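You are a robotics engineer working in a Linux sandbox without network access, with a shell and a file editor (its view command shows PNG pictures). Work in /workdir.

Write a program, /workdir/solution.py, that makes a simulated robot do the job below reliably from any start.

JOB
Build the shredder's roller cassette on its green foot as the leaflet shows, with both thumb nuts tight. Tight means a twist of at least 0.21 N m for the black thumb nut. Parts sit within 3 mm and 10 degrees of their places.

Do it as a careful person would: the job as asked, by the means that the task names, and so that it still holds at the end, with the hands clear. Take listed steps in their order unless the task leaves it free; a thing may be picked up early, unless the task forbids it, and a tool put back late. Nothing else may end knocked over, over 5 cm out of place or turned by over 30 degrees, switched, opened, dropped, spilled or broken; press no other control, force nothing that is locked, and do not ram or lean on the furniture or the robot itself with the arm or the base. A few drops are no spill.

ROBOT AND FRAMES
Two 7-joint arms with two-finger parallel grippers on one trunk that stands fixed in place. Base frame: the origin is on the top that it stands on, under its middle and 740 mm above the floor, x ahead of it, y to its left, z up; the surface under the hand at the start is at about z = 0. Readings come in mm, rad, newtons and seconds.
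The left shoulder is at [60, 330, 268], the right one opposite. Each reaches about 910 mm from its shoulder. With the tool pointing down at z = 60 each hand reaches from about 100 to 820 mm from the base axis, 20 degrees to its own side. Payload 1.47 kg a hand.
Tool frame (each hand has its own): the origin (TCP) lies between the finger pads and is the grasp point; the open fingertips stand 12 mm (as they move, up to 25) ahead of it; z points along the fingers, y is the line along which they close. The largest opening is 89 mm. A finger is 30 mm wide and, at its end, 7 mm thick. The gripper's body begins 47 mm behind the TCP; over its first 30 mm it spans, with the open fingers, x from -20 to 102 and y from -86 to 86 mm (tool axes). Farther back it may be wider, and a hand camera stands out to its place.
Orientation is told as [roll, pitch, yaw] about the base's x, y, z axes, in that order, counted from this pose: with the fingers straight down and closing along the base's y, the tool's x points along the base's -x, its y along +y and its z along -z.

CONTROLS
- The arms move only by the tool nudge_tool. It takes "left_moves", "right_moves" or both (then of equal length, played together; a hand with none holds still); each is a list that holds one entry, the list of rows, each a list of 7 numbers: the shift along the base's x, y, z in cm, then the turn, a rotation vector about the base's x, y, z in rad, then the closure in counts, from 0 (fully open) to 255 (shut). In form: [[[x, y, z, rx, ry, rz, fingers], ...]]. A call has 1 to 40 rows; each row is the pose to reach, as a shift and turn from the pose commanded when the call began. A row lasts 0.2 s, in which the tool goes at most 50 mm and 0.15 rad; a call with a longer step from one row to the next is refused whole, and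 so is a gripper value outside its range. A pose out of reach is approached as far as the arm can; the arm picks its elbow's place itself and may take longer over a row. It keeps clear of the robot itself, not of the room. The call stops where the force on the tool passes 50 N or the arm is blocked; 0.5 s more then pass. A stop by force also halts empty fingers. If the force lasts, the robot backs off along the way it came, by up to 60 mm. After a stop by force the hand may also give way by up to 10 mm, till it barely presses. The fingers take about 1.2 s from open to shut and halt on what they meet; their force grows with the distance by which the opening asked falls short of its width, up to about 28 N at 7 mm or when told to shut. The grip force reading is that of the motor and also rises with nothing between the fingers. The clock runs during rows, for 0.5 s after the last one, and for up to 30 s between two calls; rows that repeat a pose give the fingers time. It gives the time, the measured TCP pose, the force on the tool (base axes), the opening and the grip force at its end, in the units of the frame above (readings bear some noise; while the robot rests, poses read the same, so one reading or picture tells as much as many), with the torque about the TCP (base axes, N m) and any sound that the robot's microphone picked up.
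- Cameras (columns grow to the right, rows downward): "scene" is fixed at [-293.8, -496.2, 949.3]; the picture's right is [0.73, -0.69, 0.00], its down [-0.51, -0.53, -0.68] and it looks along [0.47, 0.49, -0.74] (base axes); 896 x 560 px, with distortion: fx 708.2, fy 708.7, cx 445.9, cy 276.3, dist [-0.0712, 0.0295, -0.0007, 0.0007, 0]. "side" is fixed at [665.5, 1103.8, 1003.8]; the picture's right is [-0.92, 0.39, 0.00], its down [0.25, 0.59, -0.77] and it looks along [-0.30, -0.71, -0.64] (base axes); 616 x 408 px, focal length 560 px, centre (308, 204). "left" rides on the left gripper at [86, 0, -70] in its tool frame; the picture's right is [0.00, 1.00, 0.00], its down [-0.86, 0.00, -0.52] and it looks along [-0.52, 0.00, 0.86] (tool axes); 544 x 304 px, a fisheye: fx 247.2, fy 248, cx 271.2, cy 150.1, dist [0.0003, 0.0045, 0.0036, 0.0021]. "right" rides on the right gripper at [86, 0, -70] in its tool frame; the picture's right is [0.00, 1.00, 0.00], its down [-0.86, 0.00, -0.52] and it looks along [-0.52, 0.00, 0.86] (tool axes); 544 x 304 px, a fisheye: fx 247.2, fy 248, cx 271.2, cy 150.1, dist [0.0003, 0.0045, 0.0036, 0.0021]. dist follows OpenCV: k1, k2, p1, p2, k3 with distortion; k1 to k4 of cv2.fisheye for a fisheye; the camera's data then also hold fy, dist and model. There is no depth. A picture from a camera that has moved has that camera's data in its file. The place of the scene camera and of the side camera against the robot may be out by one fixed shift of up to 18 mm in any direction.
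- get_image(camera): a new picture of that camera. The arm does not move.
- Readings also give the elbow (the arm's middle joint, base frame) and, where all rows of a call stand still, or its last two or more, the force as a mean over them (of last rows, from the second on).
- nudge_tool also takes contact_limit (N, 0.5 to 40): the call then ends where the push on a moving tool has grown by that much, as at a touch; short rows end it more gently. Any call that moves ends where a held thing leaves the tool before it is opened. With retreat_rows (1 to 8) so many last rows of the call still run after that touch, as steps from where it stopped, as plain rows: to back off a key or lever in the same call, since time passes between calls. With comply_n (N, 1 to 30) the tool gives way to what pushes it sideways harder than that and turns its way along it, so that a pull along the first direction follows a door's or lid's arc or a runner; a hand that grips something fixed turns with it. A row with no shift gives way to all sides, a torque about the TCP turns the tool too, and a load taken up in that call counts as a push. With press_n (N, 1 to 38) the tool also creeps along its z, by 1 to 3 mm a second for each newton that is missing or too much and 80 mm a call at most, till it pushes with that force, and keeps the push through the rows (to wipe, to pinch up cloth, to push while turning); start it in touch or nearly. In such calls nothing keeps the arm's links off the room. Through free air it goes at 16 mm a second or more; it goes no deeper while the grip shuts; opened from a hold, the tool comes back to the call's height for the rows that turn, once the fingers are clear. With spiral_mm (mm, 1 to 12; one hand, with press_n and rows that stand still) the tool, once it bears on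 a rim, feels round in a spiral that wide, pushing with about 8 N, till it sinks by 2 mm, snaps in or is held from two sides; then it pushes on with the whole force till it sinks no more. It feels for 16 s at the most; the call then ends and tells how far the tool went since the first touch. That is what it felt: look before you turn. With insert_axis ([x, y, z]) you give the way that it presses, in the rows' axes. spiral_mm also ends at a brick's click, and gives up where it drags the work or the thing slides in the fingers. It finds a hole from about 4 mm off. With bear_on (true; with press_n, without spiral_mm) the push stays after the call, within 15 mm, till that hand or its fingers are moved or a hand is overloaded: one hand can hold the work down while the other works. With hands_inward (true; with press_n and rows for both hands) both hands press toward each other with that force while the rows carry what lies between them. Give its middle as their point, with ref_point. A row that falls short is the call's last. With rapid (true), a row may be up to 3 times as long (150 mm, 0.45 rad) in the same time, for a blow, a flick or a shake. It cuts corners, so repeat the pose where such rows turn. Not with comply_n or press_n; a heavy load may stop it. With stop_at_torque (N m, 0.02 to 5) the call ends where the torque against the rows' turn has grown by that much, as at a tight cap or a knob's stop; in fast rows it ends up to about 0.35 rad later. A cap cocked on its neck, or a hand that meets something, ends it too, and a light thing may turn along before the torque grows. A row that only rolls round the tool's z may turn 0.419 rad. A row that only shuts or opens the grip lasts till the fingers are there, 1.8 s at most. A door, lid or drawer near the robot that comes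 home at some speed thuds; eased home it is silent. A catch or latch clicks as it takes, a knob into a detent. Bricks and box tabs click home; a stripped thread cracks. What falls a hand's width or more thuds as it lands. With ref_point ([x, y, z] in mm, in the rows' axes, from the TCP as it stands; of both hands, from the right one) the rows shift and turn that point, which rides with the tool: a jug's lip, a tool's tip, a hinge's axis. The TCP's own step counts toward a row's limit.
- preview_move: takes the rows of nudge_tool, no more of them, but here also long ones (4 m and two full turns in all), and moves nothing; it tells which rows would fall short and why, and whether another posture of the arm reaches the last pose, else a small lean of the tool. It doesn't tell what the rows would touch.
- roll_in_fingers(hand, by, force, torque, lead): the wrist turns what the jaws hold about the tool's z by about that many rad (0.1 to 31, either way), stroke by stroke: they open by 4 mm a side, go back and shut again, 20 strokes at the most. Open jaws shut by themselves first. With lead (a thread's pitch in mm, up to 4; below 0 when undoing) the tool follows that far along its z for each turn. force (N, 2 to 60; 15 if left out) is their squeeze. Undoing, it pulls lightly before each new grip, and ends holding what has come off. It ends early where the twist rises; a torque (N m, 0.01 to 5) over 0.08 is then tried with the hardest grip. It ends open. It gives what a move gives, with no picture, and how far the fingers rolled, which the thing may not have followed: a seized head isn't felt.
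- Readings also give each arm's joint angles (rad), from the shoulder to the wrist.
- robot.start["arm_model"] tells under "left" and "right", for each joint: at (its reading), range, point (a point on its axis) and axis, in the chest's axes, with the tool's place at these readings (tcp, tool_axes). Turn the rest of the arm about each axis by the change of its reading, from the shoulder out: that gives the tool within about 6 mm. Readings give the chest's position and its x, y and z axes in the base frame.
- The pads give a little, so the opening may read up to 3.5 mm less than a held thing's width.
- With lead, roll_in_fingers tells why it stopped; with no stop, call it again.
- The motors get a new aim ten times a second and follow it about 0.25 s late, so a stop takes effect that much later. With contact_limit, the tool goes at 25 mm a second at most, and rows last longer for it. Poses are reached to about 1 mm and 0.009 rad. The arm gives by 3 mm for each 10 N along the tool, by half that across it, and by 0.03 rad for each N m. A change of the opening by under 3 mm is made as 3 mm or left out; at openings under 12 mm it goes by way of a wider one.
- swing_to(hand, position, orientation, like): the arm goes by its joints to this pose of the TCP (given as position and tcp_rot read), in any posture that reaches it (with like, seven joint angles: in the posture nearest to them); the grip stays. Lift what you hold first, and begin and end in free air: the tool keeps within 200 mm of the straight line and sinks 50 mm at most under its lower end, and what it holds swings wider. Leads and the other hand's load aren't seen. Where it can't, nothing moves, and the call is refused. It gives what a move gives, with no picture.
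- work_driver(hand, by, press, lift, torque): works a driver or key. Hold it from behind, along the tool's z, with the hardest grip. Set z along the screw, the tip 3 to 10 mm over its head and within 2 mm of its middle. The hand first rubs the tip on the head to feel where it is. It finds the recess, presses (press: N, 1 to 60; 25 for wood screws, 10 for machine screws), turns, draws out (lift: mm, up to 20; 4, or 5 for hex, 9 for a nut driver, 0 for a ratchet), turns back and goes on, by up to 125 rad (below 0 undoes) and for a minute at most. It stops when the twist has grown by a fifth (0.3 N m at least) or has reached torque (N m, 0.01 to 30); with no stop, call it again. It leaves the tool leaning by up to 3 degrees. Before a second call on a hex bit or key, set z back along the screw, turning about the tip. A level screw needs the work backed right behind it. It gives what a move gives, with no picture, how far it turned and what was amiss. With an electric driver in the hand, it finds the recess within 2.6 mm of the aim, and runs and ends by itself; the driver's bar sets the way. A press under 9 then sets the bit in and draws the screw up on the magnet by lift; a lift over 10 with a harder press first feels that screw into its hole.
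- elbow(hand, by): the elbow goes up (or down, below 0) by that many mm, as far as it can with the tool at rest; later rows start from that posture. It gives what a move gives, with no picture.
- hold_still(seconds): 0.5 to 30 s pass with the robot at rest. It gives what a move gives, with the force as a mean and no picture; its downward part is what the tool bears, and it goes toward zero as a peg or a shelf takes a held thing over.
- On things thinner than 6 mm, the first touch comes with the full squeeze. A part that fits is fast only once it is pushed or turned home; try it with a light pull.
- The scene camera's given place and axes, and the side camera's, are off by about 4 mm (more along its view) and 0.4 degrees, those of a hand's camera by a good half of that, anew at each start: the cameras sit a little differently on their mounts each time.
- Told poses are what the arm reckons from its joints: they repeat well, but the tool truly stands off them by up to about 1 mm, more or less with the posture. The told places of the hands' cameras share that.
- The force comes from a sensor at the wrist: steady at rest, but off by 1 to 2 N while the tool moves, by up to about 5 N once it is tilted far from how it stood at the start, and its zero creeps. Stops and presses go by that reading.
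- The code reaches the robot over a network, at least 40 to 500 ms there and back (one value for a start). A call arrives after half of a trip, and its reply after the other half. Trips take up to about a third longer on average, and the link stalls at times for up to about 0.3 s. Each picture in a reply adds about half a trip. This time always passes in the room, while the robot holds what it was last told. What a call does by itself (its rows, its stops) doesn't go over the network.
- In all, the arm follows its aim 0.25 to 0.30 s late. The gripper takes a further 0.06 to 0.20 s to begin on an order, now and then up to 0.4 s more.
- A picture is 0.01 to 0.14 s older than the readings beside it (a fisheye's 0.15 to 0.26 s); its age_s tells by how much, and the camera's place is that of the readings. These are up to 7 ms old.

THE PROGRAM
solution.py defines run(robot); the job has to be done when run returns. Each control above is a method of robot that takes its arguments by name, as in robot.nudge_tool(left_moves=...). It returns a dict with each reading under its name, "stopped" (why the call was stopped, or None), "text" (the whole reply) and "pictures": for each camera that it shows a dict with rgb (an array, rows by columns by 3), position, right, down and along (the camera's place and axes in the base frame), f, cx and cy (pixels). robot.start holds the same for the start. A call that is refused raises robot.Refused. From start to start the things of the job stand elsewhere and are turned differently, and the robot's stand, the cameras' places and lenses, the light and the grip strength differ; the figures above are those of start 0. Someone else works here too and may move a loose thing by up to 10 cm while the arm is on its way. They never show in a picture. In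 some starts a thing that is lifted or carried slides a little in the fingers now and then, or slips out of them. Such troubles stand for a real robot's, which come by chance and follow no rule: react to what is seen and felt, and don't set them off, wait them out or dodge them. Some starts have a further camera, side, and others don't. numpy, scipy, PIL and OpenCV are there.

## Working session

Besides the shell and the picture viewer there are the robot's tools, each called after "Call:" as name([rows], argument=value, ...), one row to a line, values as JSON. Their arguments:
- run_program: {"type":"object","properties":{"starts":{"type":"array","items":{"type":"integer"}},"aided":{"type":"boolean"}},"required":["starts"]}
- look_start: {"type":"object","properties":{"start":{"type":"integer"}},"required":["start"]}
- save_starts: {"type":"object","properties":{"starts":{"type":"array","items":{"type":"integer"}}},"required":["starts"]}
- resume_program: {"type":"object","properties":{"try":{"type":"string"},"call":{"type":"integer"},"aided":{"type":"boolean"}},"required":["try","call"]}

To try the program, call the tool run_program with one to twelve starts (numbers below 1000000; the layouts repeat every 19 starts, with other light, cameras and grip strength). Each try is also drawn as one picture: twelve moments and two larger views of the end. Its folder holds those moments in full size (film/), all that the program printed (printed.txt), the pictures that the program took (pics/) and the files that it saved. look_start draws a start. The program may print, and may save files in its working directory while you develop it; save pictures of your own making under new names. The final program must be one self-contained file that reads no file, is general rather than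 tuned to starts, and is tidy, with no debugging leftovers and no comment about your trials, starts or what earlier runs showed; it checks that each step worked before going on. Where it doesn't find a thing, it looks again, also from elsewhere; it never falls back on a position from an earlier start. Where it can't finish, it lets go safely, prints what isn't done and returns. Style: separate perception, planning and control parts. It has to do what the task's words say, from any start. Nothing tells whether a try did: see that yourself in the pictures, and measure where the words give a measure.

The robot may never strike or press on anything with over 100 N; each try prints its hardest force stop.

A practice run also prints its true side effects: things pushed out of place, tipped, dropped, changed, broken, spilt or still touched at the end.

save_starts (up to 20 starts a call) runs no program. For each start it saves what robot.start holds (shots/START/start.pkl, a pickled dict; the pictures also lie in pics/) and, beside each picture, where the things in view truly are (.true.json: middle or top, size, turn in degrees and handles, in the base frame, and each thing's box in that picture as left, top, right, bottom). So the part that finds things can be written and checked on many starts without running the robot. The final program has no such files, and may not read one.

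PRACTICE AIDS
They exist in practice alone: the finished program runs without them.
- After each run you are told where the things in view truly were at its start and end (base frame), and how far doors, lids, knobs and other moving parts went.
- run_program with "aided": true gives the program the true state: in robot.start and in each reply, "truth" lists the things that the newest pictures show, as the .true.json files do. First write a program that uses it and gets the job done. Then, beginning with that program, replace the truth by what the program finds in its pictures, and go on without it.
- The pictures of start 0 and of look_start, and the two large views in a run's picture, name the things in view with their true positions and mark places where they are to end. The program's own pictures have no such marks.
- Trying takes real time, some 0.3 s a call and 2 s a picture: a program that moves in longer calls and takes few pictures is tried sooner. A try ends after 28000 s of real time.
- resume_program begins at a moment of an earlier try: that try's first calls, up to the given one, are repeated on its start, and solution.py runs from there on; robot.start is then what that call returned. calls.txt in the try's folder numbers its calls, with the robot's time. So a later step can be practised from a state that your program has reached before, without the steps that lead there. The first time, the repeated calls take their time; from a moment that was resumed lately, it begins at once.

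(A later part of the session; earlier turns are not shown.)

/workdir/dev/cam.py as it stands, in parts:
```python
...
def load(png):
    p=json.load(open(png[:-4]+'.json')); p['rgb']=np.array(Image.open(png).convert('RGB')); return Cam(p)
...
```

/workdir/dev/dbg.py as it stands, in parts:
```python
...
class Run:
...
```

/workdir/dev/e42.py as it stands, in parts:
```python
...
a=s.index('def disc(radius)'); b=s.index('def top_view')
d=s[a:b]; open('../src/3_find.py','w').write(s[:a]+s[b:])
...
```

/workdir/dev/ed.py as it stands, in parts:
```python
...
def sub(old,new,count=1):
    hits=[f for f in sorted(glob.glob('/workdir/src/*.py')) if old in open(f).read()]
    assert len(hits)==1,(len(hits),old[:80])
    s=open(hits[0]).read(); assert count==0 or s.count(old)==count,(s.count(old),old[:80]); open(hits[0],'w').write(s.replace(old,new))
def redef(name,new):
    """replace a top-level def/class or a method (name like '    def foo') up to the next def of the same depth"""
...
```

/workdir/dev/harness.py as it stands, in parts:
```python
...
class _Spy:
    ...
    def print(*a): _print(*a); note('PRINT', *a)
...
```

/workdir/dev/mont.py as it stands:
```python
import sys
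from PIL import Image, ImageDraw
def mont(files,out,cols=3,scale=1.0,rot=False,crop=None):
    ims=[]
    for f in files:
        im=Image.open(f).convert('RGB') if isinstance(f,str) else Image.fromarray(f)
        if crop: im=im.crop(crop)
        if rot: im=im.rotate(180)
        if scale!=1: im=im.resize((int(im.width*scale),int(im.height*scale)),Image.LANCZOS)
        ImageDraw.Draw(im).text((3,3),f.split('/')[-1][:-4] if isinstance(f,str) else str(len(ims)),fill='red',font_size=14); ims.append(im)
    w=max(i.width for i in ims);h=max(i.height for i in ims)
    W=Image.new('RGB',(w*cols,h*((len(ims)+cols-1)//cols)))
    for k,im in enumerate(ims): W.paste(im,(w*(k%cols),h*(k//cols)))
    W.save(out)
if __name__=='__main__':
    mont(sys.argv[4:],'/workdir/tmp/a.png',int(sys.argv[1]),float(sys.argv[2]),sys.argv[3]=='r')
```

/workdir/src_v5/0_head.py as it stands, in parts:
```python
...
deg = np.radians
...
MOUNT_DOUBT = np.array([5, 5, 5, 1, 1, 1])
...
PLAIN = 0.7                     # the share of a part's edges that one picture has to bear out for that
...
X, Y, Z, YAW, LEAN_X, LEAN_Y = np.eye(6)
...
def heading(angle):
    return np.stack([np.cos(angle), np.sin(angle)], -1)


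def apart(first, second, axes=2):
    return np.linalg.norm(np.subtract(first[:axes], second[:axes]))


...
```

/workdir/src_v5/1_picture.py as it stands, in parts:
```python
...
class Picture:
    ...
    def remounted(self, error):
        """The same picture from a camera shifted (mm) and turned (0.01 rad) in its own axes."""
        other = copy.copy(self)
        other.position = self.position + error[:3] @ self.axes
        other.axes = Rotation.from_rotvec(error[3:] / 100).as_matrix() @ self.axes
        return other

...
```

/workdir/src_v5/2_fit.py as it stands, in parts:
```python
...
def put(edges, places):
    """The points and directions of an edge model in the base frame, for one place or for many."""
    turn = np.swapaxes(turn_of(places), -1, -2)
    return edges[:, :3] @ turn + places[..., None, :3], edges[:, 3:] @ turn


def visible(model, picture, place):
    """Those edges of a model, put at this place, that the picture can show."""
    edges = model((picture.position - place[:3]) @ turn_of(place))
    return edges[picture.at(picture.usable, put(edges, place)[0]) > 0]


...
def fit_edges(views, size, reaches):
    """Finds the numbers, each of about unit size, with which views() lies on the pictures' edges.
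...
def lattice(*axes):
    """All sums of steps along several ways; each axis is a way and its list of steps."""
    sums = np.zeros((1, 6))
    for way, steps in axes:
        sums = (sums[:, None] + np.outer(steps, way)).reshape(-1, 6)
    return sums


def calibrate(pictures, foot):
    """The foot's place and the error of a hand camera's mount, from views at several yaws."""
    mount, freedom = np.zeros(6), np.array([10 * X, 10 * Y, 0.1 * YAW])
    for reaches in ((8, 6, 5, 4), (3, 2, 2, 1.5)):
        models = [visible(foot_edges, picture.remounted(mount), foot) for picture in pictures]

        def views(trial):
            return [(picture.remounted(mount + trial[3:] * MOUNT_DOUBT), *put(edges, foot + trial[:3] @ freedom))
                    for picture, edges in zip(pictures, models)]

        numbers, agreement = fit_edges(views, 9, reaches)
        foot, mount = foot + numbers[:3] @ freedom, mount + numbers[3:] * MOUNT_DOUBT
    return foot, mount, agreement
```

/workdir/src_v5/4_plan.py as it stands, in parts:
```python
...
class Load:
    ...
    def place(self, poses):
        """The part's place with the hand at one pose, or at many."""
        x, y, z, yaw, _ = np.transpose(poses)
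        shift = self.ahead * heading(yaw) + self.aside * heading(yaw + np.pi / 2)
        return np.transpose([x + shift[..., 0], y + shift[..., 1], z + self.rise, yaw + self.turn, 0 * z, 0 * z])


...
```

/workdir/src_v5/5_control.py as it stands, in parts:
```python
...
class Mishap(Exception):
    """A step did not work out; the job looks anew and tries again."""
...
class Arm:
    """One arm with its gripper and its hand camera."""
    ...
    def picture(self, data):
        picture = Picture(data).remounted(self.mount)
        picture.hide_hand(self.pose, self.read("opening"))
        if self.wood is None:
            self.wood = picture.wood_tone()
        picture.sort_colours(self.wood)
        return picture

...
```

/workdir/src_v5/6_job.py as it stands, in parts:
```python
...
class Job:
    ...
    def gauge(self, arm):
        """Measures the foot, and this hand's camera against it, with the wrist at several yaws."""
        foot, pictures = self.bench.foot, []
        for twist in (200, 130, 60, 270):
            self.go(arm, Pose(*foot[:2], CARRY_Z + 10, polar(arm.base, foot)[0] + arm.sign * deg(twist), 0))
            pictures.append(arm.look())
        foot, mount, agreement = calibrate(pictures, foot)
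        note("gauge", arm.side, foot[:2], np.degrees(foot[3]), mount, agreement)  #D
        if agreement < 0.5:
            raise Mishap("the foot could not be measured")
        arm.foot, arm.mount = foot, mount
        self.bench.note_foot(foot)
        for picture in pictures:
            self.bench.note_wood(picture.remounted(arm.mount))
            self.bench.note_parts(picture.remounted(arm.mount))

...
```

View /workdir/tmp/a.png

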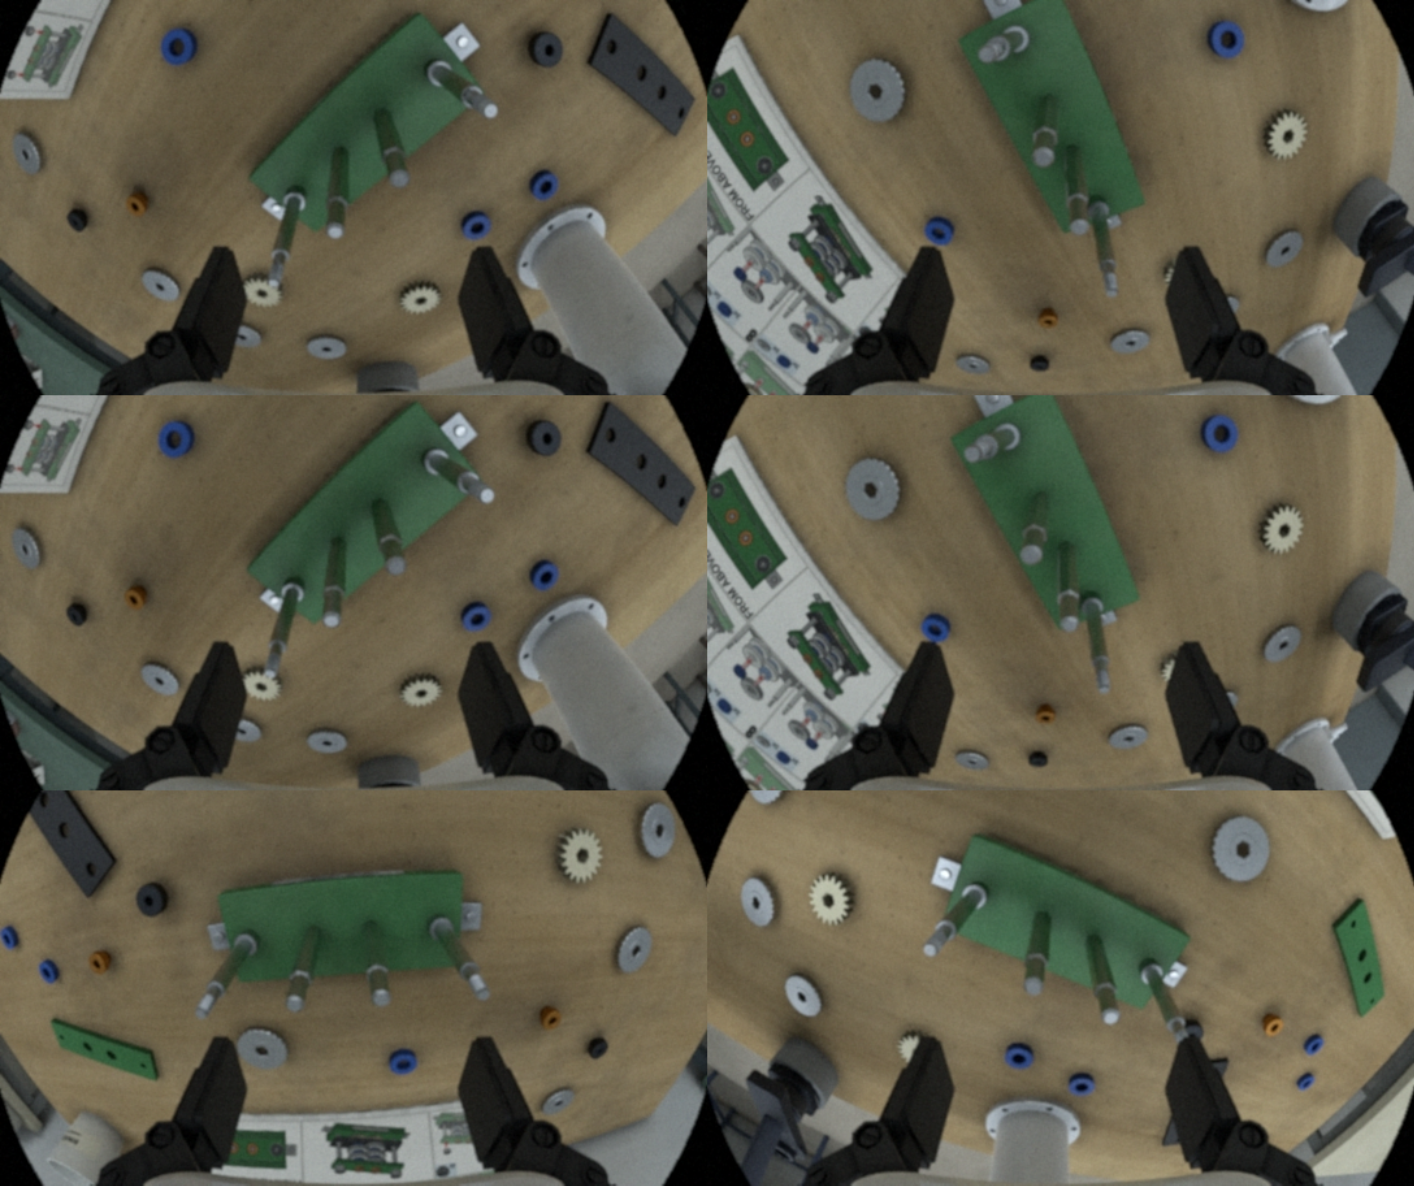

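```bash
cd /workdir/dev && cat lib.py | head -40; cat > t8.py <<'E'
"""convergence of calibrate from perturbed guesses"""
from dbg import *
import glob,os,time
from multiprocessing import Pool
def cases():
    out=[]
    for r in sorted(glob.glob('/workdir/runs/039*')+glob.glob('/workdir/runs/040*')+glob.glob('/workdir/runs/047*')):
        if not os.path.exists(r+'/shots.pkl'): continue
        R=Run(os.path.basename(r)); last=[]
        for l in R.log:
            m=re.match(r'\s+pic (\d+)',l)
            if m: last.append(int(m.group(1)))
            if l.startswith('gauge'):
                v=list(map(float,re.findall(r'-?\d+\.?\d*',l)))
                out.append((os.path.basename(r),l.split()[1],[R.d['shots'][i] for i in last[-4:]],v))
    return out
if not os.path.exists('/workdir/tmp/gauges.pkl'): pickle.dump(cases(),open('/workdir/tmp/gauges.pkl','wb'))
C=pickle.load(open('/workdir/tmp/gauges.pkl','rb'))
def work(k):
    name,side,shots,v=C[k]
    pics=[]
    for sh in shots:
        class L: reading=sh['reading']
        pics.append(Arm(L,side).picture(sh['pic']))
    ref=np.array([v[0],v[1],0,deg(v[2]),0,0]) if v[-1]>0.5 else np.array([330,-250,0,0,0,0.])
    rng=np.random.default_rng(k); res=[]
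    for off in (0,7,12,16):
        g=ref+np.r_[off*heading(rng.uniform(0,6.3)),0,deg(off/4*rng.choice([-1,1])),0,0]
        t=time.time(); f,m,a=calibrate(pics,g); res.append((apart(f,ref),a,time.time()-t))
    return name,side,v[-1],res
if __name__=='__main__':
    with Pool(2) as p: out=p.map(work,range(len(C)))
    for i,off in enumerate((0,7,12,16)):
        e=np.array([o[3][i] for o in out]); ok=e[:,0]<1.5
        print(off,'ok',ok.sum(),'/',len(e),'agree ok min %.2f med %.2f'%(e[ok,1].min(),np.median(e[ok,1])),'bad max agree %.2f'%(e[~ok,1].max() if (~ok).any() else 0),'err max %.2f'%e[ok,0].max(),'t %.2f'%e[:,2].mean())
    for o in out:
        if o[2]<0.5: print(o[0],np.round(o[3],2).tolist())
E
time python3 t8.py
```

```text
import sys,glob,pickle,os,time
sys.path.insert(0,'/workdir/dev')
import numpy as np, cv2
from mont import mont
from cam import truth
def source(upto='9'):
    return ''.join(open(f).read() for f in sorted(glob.glob('/workdir/src/*.py')) if os.path.basename(f)[0]<=upto)
def loadsrc(g,upto='9'):
    for f in sorted(glob.glob('/workdir/src/*.py')):
        if os.path.basename(f)[0]<=upto: exec(compile(open(f).read(),f,'exec'),g)
np.set_printoptions(precision=2, suppress=True, linewidth=200)
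def note(*a): print(*[f'{x:.2f}' if isinstance(x,(float,np.floating)) else x for x in a])
0 ok 71 / 71 agree ok min 0.80 med 0.85 bad max agree 0.00 err max 0.57 t 0.04
7 ok 39 / 71 agree ok min 0.57 med 0.85 bad max agree 0.58 err max 0.96 t 0.04Traceback (most recent call last):
  File "/workdir/dev/t8.py", line 35, in <module>
    print(off,'ok',ok.sum(),'/',len(e),'agree ok min %.2f med %.2f'%(e[ok,1].min(),np.median(e[ok,1])),'bad max agree %.2f'%(e[~ok,1].max() if (~ok).any() else 0),'err max %.2f'%e[ok,0].max(),'t %.2f'%e[:,2].mean())
                                                                     ~~~~~~~~~~~^^
    return umr_minimum(a, axis, None, out, keepdims, initial, where)
ValueError: zero-size array to reduction operation minimum which has no identity

real	0m16.344s
user	0m21.139s
sys	0m2.354s
```

```bash
cd /workdir/dev && cat ed.py && python3 - <<'E'
from ed import *
redef('def calibrate','''def fit_foot(pictures, foot):
    """The foot's place, the error of a hand camera's mount and their agreement with views at several yaws."""
    mount, freedom = np.zeros(6), np.array([10 * X, 10 * Y, 0.1 * YAW])
    for reaches in ((8, 6, 5, 4), (3, 2, 2, 1.5)):
        models = [visible(foot_edges, picture.remounted(mount), foot) for picture in pictures]

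        def views(trial):
            return [(picture.remounted(mount + trial[3:] * MOUNT_DOUBT), *put(edges, foot + trial[:3] @ freedom))
                    for picture, edges in zip(pictures, models)]

        numbers, agreement = fit_edges(views, 9, reaches)
        foot, mount = foot + numbers[:3] @ freedom, mount + numbers[3:] * MOUNT_DOUBT
    return foot, mount, agreement


def calibrate(pictures, guess):
    """The best of such fits from all around a rough guess at the foot's place."""
    steps = range(-15, 16, 5)
    starts = guess + lattice((X, steps), (Y, steps), (YAW, deg([-2, 2])))
    return fit_foot(pictures, max((fit_foot(pictures, start) for start in starts), key=lambda fit: fit[2])[0])
''')
sub('if agreement < 0.5:\n            raise Mishap("the foot could not','if agreement < PLAIN:\n            raise Mishap("the foot could not')
E
time python3 t8.py
```

```text
import glob
def sub(old,new,count=1):
    hits=[f for f in sorted(glob.glob('/workdir/src/*.py')) if old in open(f).read()]
    assert len(hits)==1,(len(hits),old[:80])
    s=open(hits[0]).read(); assert count==0 or s.count(old)==count,(s.count(old),old[:80]); open(hits[0],'w').write(s.replace(old,new))
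def redef(name,new):
    """replace a top-level def/class or a method (name like '    def foo') up to the next def of the same depth"""
    import re
    hits=[f for f in sorted(glob.glob('/workdir/src/*.py')) if '\n'+name+'(' in open(f).read()]
    assert len(hits)==1,(len(hits),name)
    s=open(hits[0]).read(); a=s.index('\n'+name+'(')+1; ind=len(name)-len(name.lstrip())
    m=re.compile(r'\n+(?= {0,%d}[^ \n])'%ind).search(s,s.index(':\n',a))
    b=m.start() if m else len(s.rstrip('\n'))
    open(hits[0],'w').write(s[:a]+new.strip('\n')+s[b:])
0 ok 71 / 71 agree ok min 0.79 med 0.86 bad max agree 0.00 err max 0.57 t 3.79
7 ok 71 / 71 agree ok min 0.80 med 0.85 bad max agree 0.00 err max 0.57 t 3.78
12 ok 71 / 71 agree ok min 0.80 med 0.86 bad max agree 0.00 err max 0.57 t 3.76
16 ok 71 / 71 agree ok min 0.80 med 0.85 bad max agree 0.00 err max 0.58 t 3.78
047_start49 [[0.57, 0.83, 3.55], [0.57, 0.84, 3.52], [0.57, 0.85, 3.49], [0.58, 0.84, 3.49]]
047_start49 [[0.52, 0.79, 3.59], [0.54, 0.8, 3.66], [0.54, 0.8, 3.51], [0.54, 0.8, 3.54]]
047_start49 [[0.53, 0.81, 3.52], [0.52, 0.81, 3.51], [0.52, 0.81, 3.51], [0.54, 0.81, 3.61]]
real	9m2.987s
user	17m42.699s
sys	0m0.806s
```

```bash
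cd /workdir/dev && grep -n "agreement < PLAIN" ../src/*.py; grep -n "built" ../src/*.py | cut -c1-170
```

```text
../src/6_job.py:130:        if agreement < PLAIN:
../src/6_job.py:310:        if agreement < PLAIN or place[2] > seat.z + SEATED:
../src/3_find.py:245:        self.built = []
../src/3_find.py:302:        alike = [block for part in known + self.built + [Part(FOOT, self.foot)]
../src/3_find.py:305:        alike += pins_of(self.foot, max([FOOT_TOP] + [part.place[2] for part in self.built]))
../src/4_plan.py:52:            body_of(part.kind, part.place) for part in bench.loose + bench.built if part is not without]
../src/6_job.py:356:            on_mate = seat.kind is GEAR and self.bench.built and abs(place[2] - seat.z - GEAR.height) < SEATED
../src/6_job.py:357:            arm = self.graze(self.bench.built[0] if on_mate else Part(seat.kind, place), turn)
../src/6_job.py:457:                self.bench.built.append(Part(seat.kind, seat_place(self.active.foot, seat)))
../src/6_job.py:485:        print("The cassette is built and both thumb nuts are tight.")
../src/6_job.py:488:        missing = [seat.kind.name for seat in leaflet()[len(job.bench.built):]]
```

```bash
cd /workdir && grep -vE "truth" runs/047_start45/log.txt | awk '/STEP gear cover/{f=1} f' | grep -v "    pic" | cut -c1-190 | head -60; echo ======; grep -B14 -A10 -iE "passed|50 N|over" runs/047_start48/log.txt | grep -v "cover" | cut -c1-220 | head -60
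```

```text
STEP gear cover 0 31 167.70
  closer [ 10.87 174.05   0.     0.89   0.     0.  ] [ 18.12 168.18  27.7    2.46  -0.44] 70 9.97
    stop 95 stopped in row 10 (left hand): the force on the tool changed by as much as was asked; the commanded pose now lies on the row's line, as far along as the tool got
PRINT Trying again, as the fingers did not get down to the gear cover.
STEP gear cover 0 31 183.60
  stray gear cover [762.59 717.33  19.19] 0.14/0/0 0.14/0/0 0.13/5/5 0.06/0/0 0.06/0/0
  parked left True [277.8 642.1]
  parked right True [ 337.3 -245.2]
  stray gear cover [757.63 725.33  15.23] 0.14/0/0 0.13/0/0 0.13/0/0 0.06/0/0 0.06/0/0
  parked left True [277.8 641.6]
  parked right True [ 337.5 -245.2]
  stray gear cover [776.16 697.04  26.54] 0.12/0/0 0.12/0/0 0.12/0/0 0.10/13/9 0.04/14/9
  stray gear cover [707.   772.08  15.67] 0.09/0/0 0.09/0/0 0.09/0/0 0.08/0/0 0.06/0/0
    preview left hand would fall short: row 3 (row 3: the arm is stretched; short by 30.0 mm and 0.035 rad; another posture of the arm reaches the last pose)
    preview left hand would fall short: row 3 (row 3: the arm is stretched; short by 29.0 mm and 0.035 rad; another posture of the arm reaches the last pose)
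  stray gear cover [102.21 175.99  69.05] 0.46/22/17 0.36/45/28 0.29/56/37 0.28/53/34 0.23/47/64
  level? [0.7  0.32]
  STRAY gear cover [ 22.82 216.31  22.21   0.95   0.08  -0.28]
    preview left hand would fall short: row 11, 12, 13, 14 (row 11: joint 1, 7 at its end (1 is at the shoulder); short by 4.0 mm and 0.105 rad; another posture of the arm reaches the last p
  unreachable left [ 28.41 210.98  38.12  -0.64   0.6 ]
    preview left hand would fall short: row 12, 13, 14 (row 12: joint 1, 7 at its end (1 is at the shoulder); short by 8.0 mm and 0.367 rad; no clear posture reaches the last pose from here;
  unreachable left [ 27.88 211.37  39.3   -0.64   0.8 ]
    preview left hand would fall short: row 11, 12, 13, 14 (row 11: joint 1, 7 at its end (1 is at the shoulder); short by 2.0 mm and 0.052 rad; another posture of the arm reaches the last p
  unreachable left [ 48.1  196.24  42.58  -0.64   0.6 ]
    preview left hand would fall short: row 18 (row 18: joint 1, 2 at its end (1 is at the shoulder); short by 20.0 mm and 0.0 rad; another posture of the arm reaches the last pose)
  unreachable left [ 28.41 210.98  38.12   2.5   -0.6 ]
    preview left hand would fall short: row 13, 14 (row 13: joint 1, 7 at its end (1 is at the shoulder); short by 57.0 mm and 0.035 rad; another posture of the arm reaches the last pose)
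  unreachable left [ 47.57 196.63  39.76  -0.64   0.8 ]
  grip 44.5 0.0 [ 0.6  -0.24 -0.28 -0.    0.01]
PRINT Trying again, as the fingers missed the gear cover.
STEP gear cover 0 31 388.30
    preview left hand would fall short: row 9, 10, 11, 12 (row 9: joint 1, 2, 7 at its end (1 is at the shoulder); short by 14.0 mm and 0.175 rad; another posture of the arm reaches the last
    preview left hand would fall short: row 6, 7, 8, 9 (row 6: joint 1, 2 at its end (1 is at the shoulder); short by 17.0 mm and 0.07 rad; another posture of the arm reaches the last pose)
  stray gear cover [834.97 639.36  24.75] 0.14/0/0 0.14/0/0 0.13/0/0 0.12/13/9 0.07/21/18
  stray gear cover [764.49 690.06  42.62] 0.09/36/28 0.09/28/18 0.08/43/29 0.07/31/19 0.04/36/46
  stray gear cover [760.64 719.4   21.7 ] 0.17/0/0 0.17/0/0 0.17/0/0 0.07/0/0 0.07/0/0
  parked left True [277.6 640.6]
  parked right True [ 337.  -245.1]
  stray gear cover [762.04 716.87  22.53] 0.18/0/0 0.17/1/0 0.15/13/9 0.07/0/0 0.06/14/9
  stray gear cover [685.84 796.92  11.66] 0.12/0/0 0.11/0/0 0.11/0/0 0.08/0/0 0.08/0/0
    preview left hand would fall short: row 2, 3 (row 2: the arm is stretched; short by 18.0 mm and 0.0 rad; another posture of the arm reaches the last pose)
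  parked left True [277.8 641.5]
  parked right True [ 336.5 -245.6]
  stray gear cover [782.31 690.69  28.85] 0.13/9/10 0.12/13/9 0.12/13/9 0.05/20/13 0.05/14/9
  parked left True [277.8 640.4]
  parked right True [ 336.7 -244.2]
  stray gear cover [985.04 224.86   7.01] 0.05/0/0 0.05/0/0 0.04/0/0 0.01/0/0 0.01/0/0
  stray gear cover [832.6   71.41   8.03] 0.05/0/0 0.05/0/0 0.02/0/0 0.02/0/0 0.02/0/0
    preview left hand would fall short: row 3 (row 3: the arm is stretched; short by 29.0 mm and 0.035 rad; another posture of the arm reaches the last pose)
    preview left hand would fall short: row 3 (row 3: the arm is stretched; short by 31.0 mm and 0.0 rad; another posture of the arm reaches the last pose)
    preview left hand would fall short: row 3, 4 (row 3: the arm is stretched; short by 20.0 mm and 0.0 rad; another posture of the arm reaches the last pose)
  margin 25
  margin 40
  margin 55
  margin 70
PRINT Trying again, as no gear cover is in sight and in reach.
STEP gear cover 0 31 629.00
  on pins 1 0.65 0.08 [ 0.01 -0.04  1.8 ] 0.00
  on pins 5 0.33 0.04 [0.28 0.37 2.29] -0.24
  stray gear cover [765.3  714.13  22.28] 0.17/0/0 0.17/0/0 0.17/0/0 0.16/5/6 0.07/0/0
======
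    pic 11 left call 34
gauge left [281.05 149.45] 0.07 [ 2.08 -1.03  1.66  0.14  0.13 -0.23] 0.81
  parked left True [277.9 641.5]
    pic 12 right call 39
    pic 13 right call 42
    pic 14 right call 45
    pic 15 right call 48
    pic 16 right call 51
    pic 17 right call 54
    pic 18 right call 56
    pic 19 right call 58
    pic 20 right call 60
    pic 21 right call 62
gauge right [280.16 151.17] 0.08 [-0.5   0.26  7.03  0.09  0.    0.16] 0.87
STEP gear 22 18 96.70
  parked right True [ 226.1 -568. ]
    pic 22 left call 68
    truth cream gear [151.0, 70.0, 6.0] 124.00 0 tcp [151.5  71.4  86.9]
  closer [151.64  69.25   0.     0.06   0.     0.  ] [151.64  69.25  24.29   1.46   0.  ] 64 1.59
  grip 48.0 22.7 [-0.34 -0.85  0.11  0.    0.  ]
  carry 16 67.62
    pic 23 left call 76
    truth cream gear [280.0, 174.0, 138.0] 150.00 0 tcp [281.3 171.7 156.5]
  in hand [0.69 0.67 0.6  0.59 0.59] [ 0.56 -0.23  0.55  0.13  0.08]
--
  carry 11 59.40
    stop 92 stopped in row 10 (left hand): the force on the tool changed by as much as was asked; the commanded pose now lies on the row's line, as far along as the tool got
    pic 26 left call 98
    truth cream gear [423.0, 462.0, 6.0] 15.00 0 tcp [423.4 462.4  85.9]
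  closer [424.03 462.72   0.     0.26   0.     0.  ] [424.03 462.72  24.29   1.66   0.  ] 64 1.70
  grip 48.0 27.5 [ 0.67 -0.22 -0.09  0.   -0.  ]
  carry 23 56.20
    pic 27 left call 104
    truth cream gear [280.0, 129.0, 139.0] -20.00 0 tcp [280.9 128.  157.1]
  in hand [0.83 0.75 0.75 0.67 0.67] [0.03 0.04 0.   0.04 0.08]
  lowered 53.20 [-0.3   0.4   0.4   0.   -0.01]
    pic 28 left call 110
    truth cream gear [280.0, 128.0, 24.0] -20.00 0 tcp [282.  127.2 174.6]
  on pins 1 0.98 1.00 [ 0.25 -0.32  0.17] 0.05
  parked left True [277.1 641.8]
    pic 29 right call 116
  closer [ 201.4  -102.5     0.      2.63    0.      0.  ] [ 201.4  -102.5    23.4    -2.08    0.  ] 70 1.43
  grip 53.9 26.7 [ 0.2 -0.3  0.1 -0.   0. ]
  carry 23 55.50
    pic 30 right call 122
  in hand [0.6  0.53 0.65 0.45 0.45] [ 0.88  0.69 -0.24 -0.01 -0.4 ]
    stop 128 stopped in row 10 (right hand): the force on the tool changed by as much as was asked; the commanded pose now lies on the row's line, as far along as the tool got
  spiral 47.76 [2.5 5.6 1.5]
  lowered 47.76 [ 0.2  -2.6  -5.5  -0.01  0.03]
    pic 31 right call 132
  on pins 1 1.00 1.00 [-0.03 -0.02  0.24] 0.00
STEP ring 22 39 263.40
  parked right True [ 226.6 -568.5]
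    pic 32 left call 138
    truth ribbed steel ring [301.0, 465.0, 6.0] -144.00 0 tcp [302.4 465.5  85. ]
  closer [302.46 465.88   0.    -0.42   0.     0.  ] [302.46 465.88  23.22   2.2    0.  ] 71 1.61
  grip 54.9 26.4 [-0.46  0.12 -0.22  0.    0.  ]
  carry 27 55.00
    pic 33 left call 144
    truth ribbed steel ring [281.0, 173.0, 138.0] 150.00 1 tcp [281.5 171.9 156.2]
```

```bash
cd /workdir/dev && python3 - <<'E'
from dbg import *
for name in ('047_start48',):
    r=Run(name)
    for i,l in enumerate(r.log):
        if 'stop' in l and 'changed by as much' not in l and 'torque grew' not in l and 'sank' not in l:
            print('\n'.join(x[:230] for x in r.log[max(0,i-8):i+6])); print('--')
r=Run('047_start45')
for i,l in enumerate(r.log):
    if 'STEP gear cover' in l: break
print('\n'.join(x[:160] for x in r.log[i:i+22]))
for c in r.d['calls']:
    if 170<=c['time']<=190: print(c['time'],np.array(c['left_position']),np.array(c['left_tcp_rot']),np.array(c['left_contact_force']),c['left_opening'],(c['stopped'] or '')[:40])
E
```

```text
    pic 70 right call 382
    truth bronze bush [280.0, 172.0, 106.0] -177.00 0 tcp [280.2 173.5 174.1]
  on pins 1 0.97 1.00 [-0.03  0.34  0.93] -0.16
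STEP bush -22 97 747.80
    pic 71 right call 386
  closer [474.08  50.41   0.     0.     0.     0.  ] [467.79  54.04  39.36  -3.66   0.66] 39 11.49
  grip 23.9 24.9 [ 0.11  0.06 -0.26  0.   -0.  ]
  carry 8 71.10
    stop 392 stopped in row 5 (right hand): the force on the tool passed its limit at 50 N (the readings are from after the stop); the commanded pose is now the measured one
    pic 72 right call 398
    truth bronze bush [405.0, 68.0, 11.0] 152.00 66 tcp [412.7  77.1  97. ]
PRINT Trying again, as the bush is no longer where it was.
STEP bush -22 97 781.80
  parked right True [ 226.1 -566.8]
--
STEP gear cover 0 31 167.70
    pic 25 left call 93
  closer [ 10.87 174.05   0.     0.89   0.     0.  ] [ 18.12 168.18  27.7    2.46  -0.44] 70 9.97
    stop 95 stopped in row 10 (left hand): the force on the tool changed by as much as was asked; the commanded pose now lies on the row's line, as far along as
PRINT Trying again, as the fingers did not get down to the gear cover.
STEP gear cover 0 31 183.60
    pic 26 left call 100
    pic 27 left call 103
    pic 28 left call 106
    pic 29 left call 109
    pic 30 left call 112
    pic 31 left call 115
    pic 32 left call 118
    pic 33 left call 121
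    pic 34 left call 124
    pic 35 left call 127
    pic 36 left call 130
  stray gear cover [762.59 717.33  19.19] 0.14/0/0 0.14/0/0 0.13/5/5 0.06/0/0 0.06/0/0
  parked left True [277.8 642.1]
    pic 37 right call 135
    pic 38 right call 138
    pic 39 right call 141
172.6 [ 63.6 134.1 165.1] [ 0.   -0.44  2.45] [-0.3  0.2  0.3] 69.9 
178.4 [ 37.8 155.9  83.9] [ 0.   -0.44  2.45] [-0.5  0.2  0.3] 69.9 
180.6 [ 29.4 158.9  59.2] [-0.01 -0.44  2.46] [-0.4 -0.2  0.5] 69.9 
183.6 [ 19.1 167.2  31.2] [ 0.   -0.45  2.46] [-0.6  0.5  2.5] 70.3 stopped in row 10 (left hand): the force
184.6 [ 19.1 167.3  31.1] [ 0.   -0.45  2.46] [-0.4 -0.1  0.2] 80.6 
186.7 [ 64.4 131.3 165.5] [ 0.   -0.45  2.47] [ 0.1 -0.2  0. ] 80.6 
```

```bash
cd /workdir/dev && python3 - <<'E'
from dbg import *
r=Run('047_start48'); q=Run('047_start45')
t0=r.d['shots'][71]['reading']['time']
for c in r.d['calls']:
    if t0-6<=c['time']<=t0+25: print(c['time'],np.array(c['right_position']),np.array(c['right_tcp_rot']),np.array(c['right_contact_force']),np.array(c['right_torque']),c['right_opening'],np.array(c['right_joint angles']),(c['stopped'] or '')[:40])
print([ (t['name'],t['centre']) for t in r.d['shots'][72]['truth']][-4:])
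ims=[np.asarray(r.d['shots'][i]['pic']['rgb']) for i in (71,72)]+[np.asarray(q.d['shots'][i]['pic']['rgb']) for i in (25,26,27,28)]
im=np.vstack([np.hstack(ims[:2]),np.hstack(ims[2:4]),np.hstack(ims[4:])])
cv2.imwrite('/workdir/tmp/a.png',cv2.resize(im,None,fx=1.3,fy=1.3)[...,::-1])
for i in range(0,60):
    tr=[(t['centre'],t['yaw'],t['tilt']) for t in q.d['shots'][i]['truth'] or [] if 'cover' in t['name']]
    if tr: print(i,q.d['shots'][i]['reading']['time'],tr)
E
```

```text
754.0 [435.6  72.3 165.2] [-0.01  0.66  2.62] [-0.5 -0.5  0.9] [0.11 0.   0.06] 38.8 [ 2.07  0.73 -1.22  1.94  0.03  0.84  1.48] 
758.8 [435.6  71.3  88.5] [0.   0.67 2.62] [-0.3 -0.7  1. ] [0.13 0.03 0.07] 38.8 [ 1.98  0.85 -1.08  1.97  0.09  0.72  1.53] 
760.7 [448.7  64.7  67.1] [-0.01  0.66  2.61] [-0.5 -0.7  1. ] [0.12 0.01 0.06] 38.8 [ 1.92  0.88 -1.04  1.97  0.11  0.65  1.52] 
763.3 [468.3  55.1  39.4] [0.01 0.66 2.62] [-0.4 -0.5  1.1] [0.11 0.02 0.05] 38.8 [ 1.83  0.93 -0.98  1.95  0.13  0.59  1.5 ] 
764.5 [467.9  54.1  39.1] [0.01 0.66 2.62] [-0.6 -0.7  0.8] [ 0.1  -0.01  0.06] 23.9 [ 1.83  0.93 -0.98  1.96  0.13  0.59  1.5 ] 
767.2 [404.4  80.1  71.2] [0.   0.66 2.74] [-0.5 -0.5  0.3] [ 0.08 -0.01  0.05] 23.9 [ 2.07  0.83 -1.07  2.07  0.08  0.6   1.51] 
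768.7 [405.7  80.   61.9] [-0.01  0.65  2.73] [ 0.4 -0.9  1.5] [0.16 0.07 0.13] 23.9 [ 2.05  0.84 -1.05  2.07  0.09  0.57  1.51] stopped in row 5 (right hand): the force
770.5 [406.4  81.1  62.6] [-0.01  0.66  2.73] [-0.4 -0.6  0.6] [ 0.1  -0.01  0.05] 36.0 [ 2.05  0.85 -1.05  2.06  0.09  0.58  1.52] 
771.9 [387.8  87.8  90.4] [0.01 0.66 2.73] [-0.4 -0.8  0.7] [ 0.13 -0.01  0.06] 36.0 [ 2.13  0.8  -1.11  2.06  0.06  0.67  1.53] 
777.5 [411.7  78.1 164.9] [-0.    0.   -1.46] [-0.2 -0.5  1. ] [ 0.07 -0.05 -0.01] 38.8 [ 1.44  0.36 -0.65  1.85  0.25  1.02 -1.  ] 
781.8 [412.7  77.1  97. ] [-0.    0.   -1.46] [-0.3 -0.4  1. ] [ 0.06 -0.06 -0.02] 38.8 [ 1.42  0.46 -0.62  1.92  0.35  0.87 -1.07] 
783.2 [412.6  77.1  97.2] [ 0.   -0.   -1.46] [-0.3 -0.5  1.2] [ 0.08 -0.07 -0.01] 48.7 [ 1.42  0.46 -0.62  1.92  0.34  0.86 -1.06] 
[('blue spacer', [279.0, 128.0, 45.0]), ('green end plate', [280.0, 150.0, 101.0]), ('bronze bush', [280.0, 172.0, 106.0]), ('bronze bush', [405.0, 68.0, 11.0])]
0 12.9 [([11.0, 174.0, 4.0], 141.0, 0)]
1 16.5 [([11.0, 174.0, 4.0], 141.0, 0)]
2 19.9 [([11.0, 174.0, 4.0], 141.0, 0)]
3 23.5 [([11.0, 174.0, 4.0], 141.0, 0)]
4 26.9 [([11.0, 174.0, 4.0], 141.0, 0)]
5 30.1 [([11.0, 174.0, 4.0], 141.0, 0)]
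6 33.7 [([11.0, 174.0, 4.0], 141.0, 0)]
7 37.3 [([11.0, 174.0, 4.0], 141.0, 0)]
8 41.4 [([11.0, 174.0, 4.0], 141.0, 0)]
9 44.8 [([11.0, 174.0, 4.0], 141.0, 0)]
10 48.1 [([11.0, 174.0, 4.0], 141.0, 0)]
11 55.1 [([11.0, 174.0, 4.0], 141.0, 0)]
12 63.6 [([11.0, 174.0, 4.0], 141.0, 0)]
13 67.1 [([11.0, 174.0, 4.0], 141.0, 0)]
14 70.3 [([11.0, 174.0, 4.0], 141.0, 0)]
15 73.9 [([11.0, 174.0, 4.0], 141.0, 0)]
16 77.3 [([11.0, 174.0, 4.0], 141.0, 0)]
17 80.7 [([11.0, 174.0, 4.0], 141.0, 0)]
18 87.7 [([11.0, 174.0, 4.0], 141.0, 0)]
19 104.5 [([11.0, 174.0, 4.0], 141.0, 0)]
20 118.0 [([11.0, 174.0, 4.0], 141.0, 0)]
21 130.4 [([11.0, 174.0, 4.0], 141.0, 0)]
22 141.5 [([11.0, 174.0, 4.0], 141.0, 0)]
23 155.7 [([11.0, 174.0, 4.0], 141.0, 0)]
24 167.7 [([11.0, 174.0, 4.0], 141.0, 0)]
25 178.4 [([11.0, 174.0, 4.0], 141.0, 0)]
26 192.2 [([-7.0, 231.0, 4.0], 141.0, 0)]
27 195.6 [([-7.0, 231.0, 4.0], 141.0, 0)]
28 198.7 [([-7.0, 231.0, 4.0], 141.0, 0)]
29 202.0 [([-7.0, 231.0, 4.0], 141.0, 0)]
30 205.2 [([-7.0, 231.0, 4.0], 141.0, 0)]
31 208.4 [([-7.0, 231.0, 4.0], 141.0, 0)]
32 212.0 [([-7.0, 231.0, 4.0], 141.0, 0)]
33 215.0 [([-7.0, 231.0, 4.0], 141.0, 0)]
34 222.4 [([-7.0, 231.0, 4.0], 141.0, 0)]
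35 225.8 [([-7.0, 231.0, 4.0], 141.0, 0)]
36 232.7 [([-7.0, 231.0, 4.0], 141.0, 0)]
37 240.1 [([-7.0, 231.0, 4.0], 141.0, 0)]
38 243.1 [([-7.0, 231.0, 4.0], 141.0, 0)]
39 246.1 [([-7.0, 231.0, 4.0], 141.0, 0)]
40 249.3 [([-7.0, 231.0, 4.0], 141.0, 0)]
41 257.7 [([-7.0, 231.0, 4.0], 141.0, 0)]
42 260.8 [([-7.0, 231.0, 4.0], 141.0, 0)]
43 263.8 [([-7.0, 231.0, 4.0], 141.0, 0)]
44 266.7 [([-7.0, 231.0, 4.0], 141.0, 0)]
45 269.7 [([-7.0, 231.0, 4.0], 141.0, 0)]
46 272.6 [([-7.0, 231.0, 4.0], 141.0, 0)]
47 276.1 [([-7.0, 231.0, 4.0], 141.0, 0)]
48 279.3 [([-7.0, 231.0, 4.0], 141.0, 0)]
49 287.4 [([-7.0, 231.0, 4.0], 141.0, 0)]
50 290.9 [([-7.0, 231.0, 4.0], 141.0, 0)]
51 297.7 [([-7.0, 231.0, 4.0], 141.0, 0)]
52 304.7 [([-7.0, 231.0, 4.0], 141.0, 0)]
53 307.8 [([-7.0, 231.0, 4.0], 141.0, 0)]
54 310.7 [([-7.0, 231.0, 4.0], 141.0, 0)]
55 313.9 [([-7.0, 231.0, 4.0], 141.0, 0)]
56 323.0 [([-7.0, 231.0, 4.0], 141.0, 0)]
57 326.3 [([-7.0, 231.0, 4.0], 141.0, 0)]
58 329.6 [([-7.0, 231.0, 4.0], 141.0, 0)]
59 332.4 [([-7.0, 231.0, 4.0], 141.0, 0)]
```

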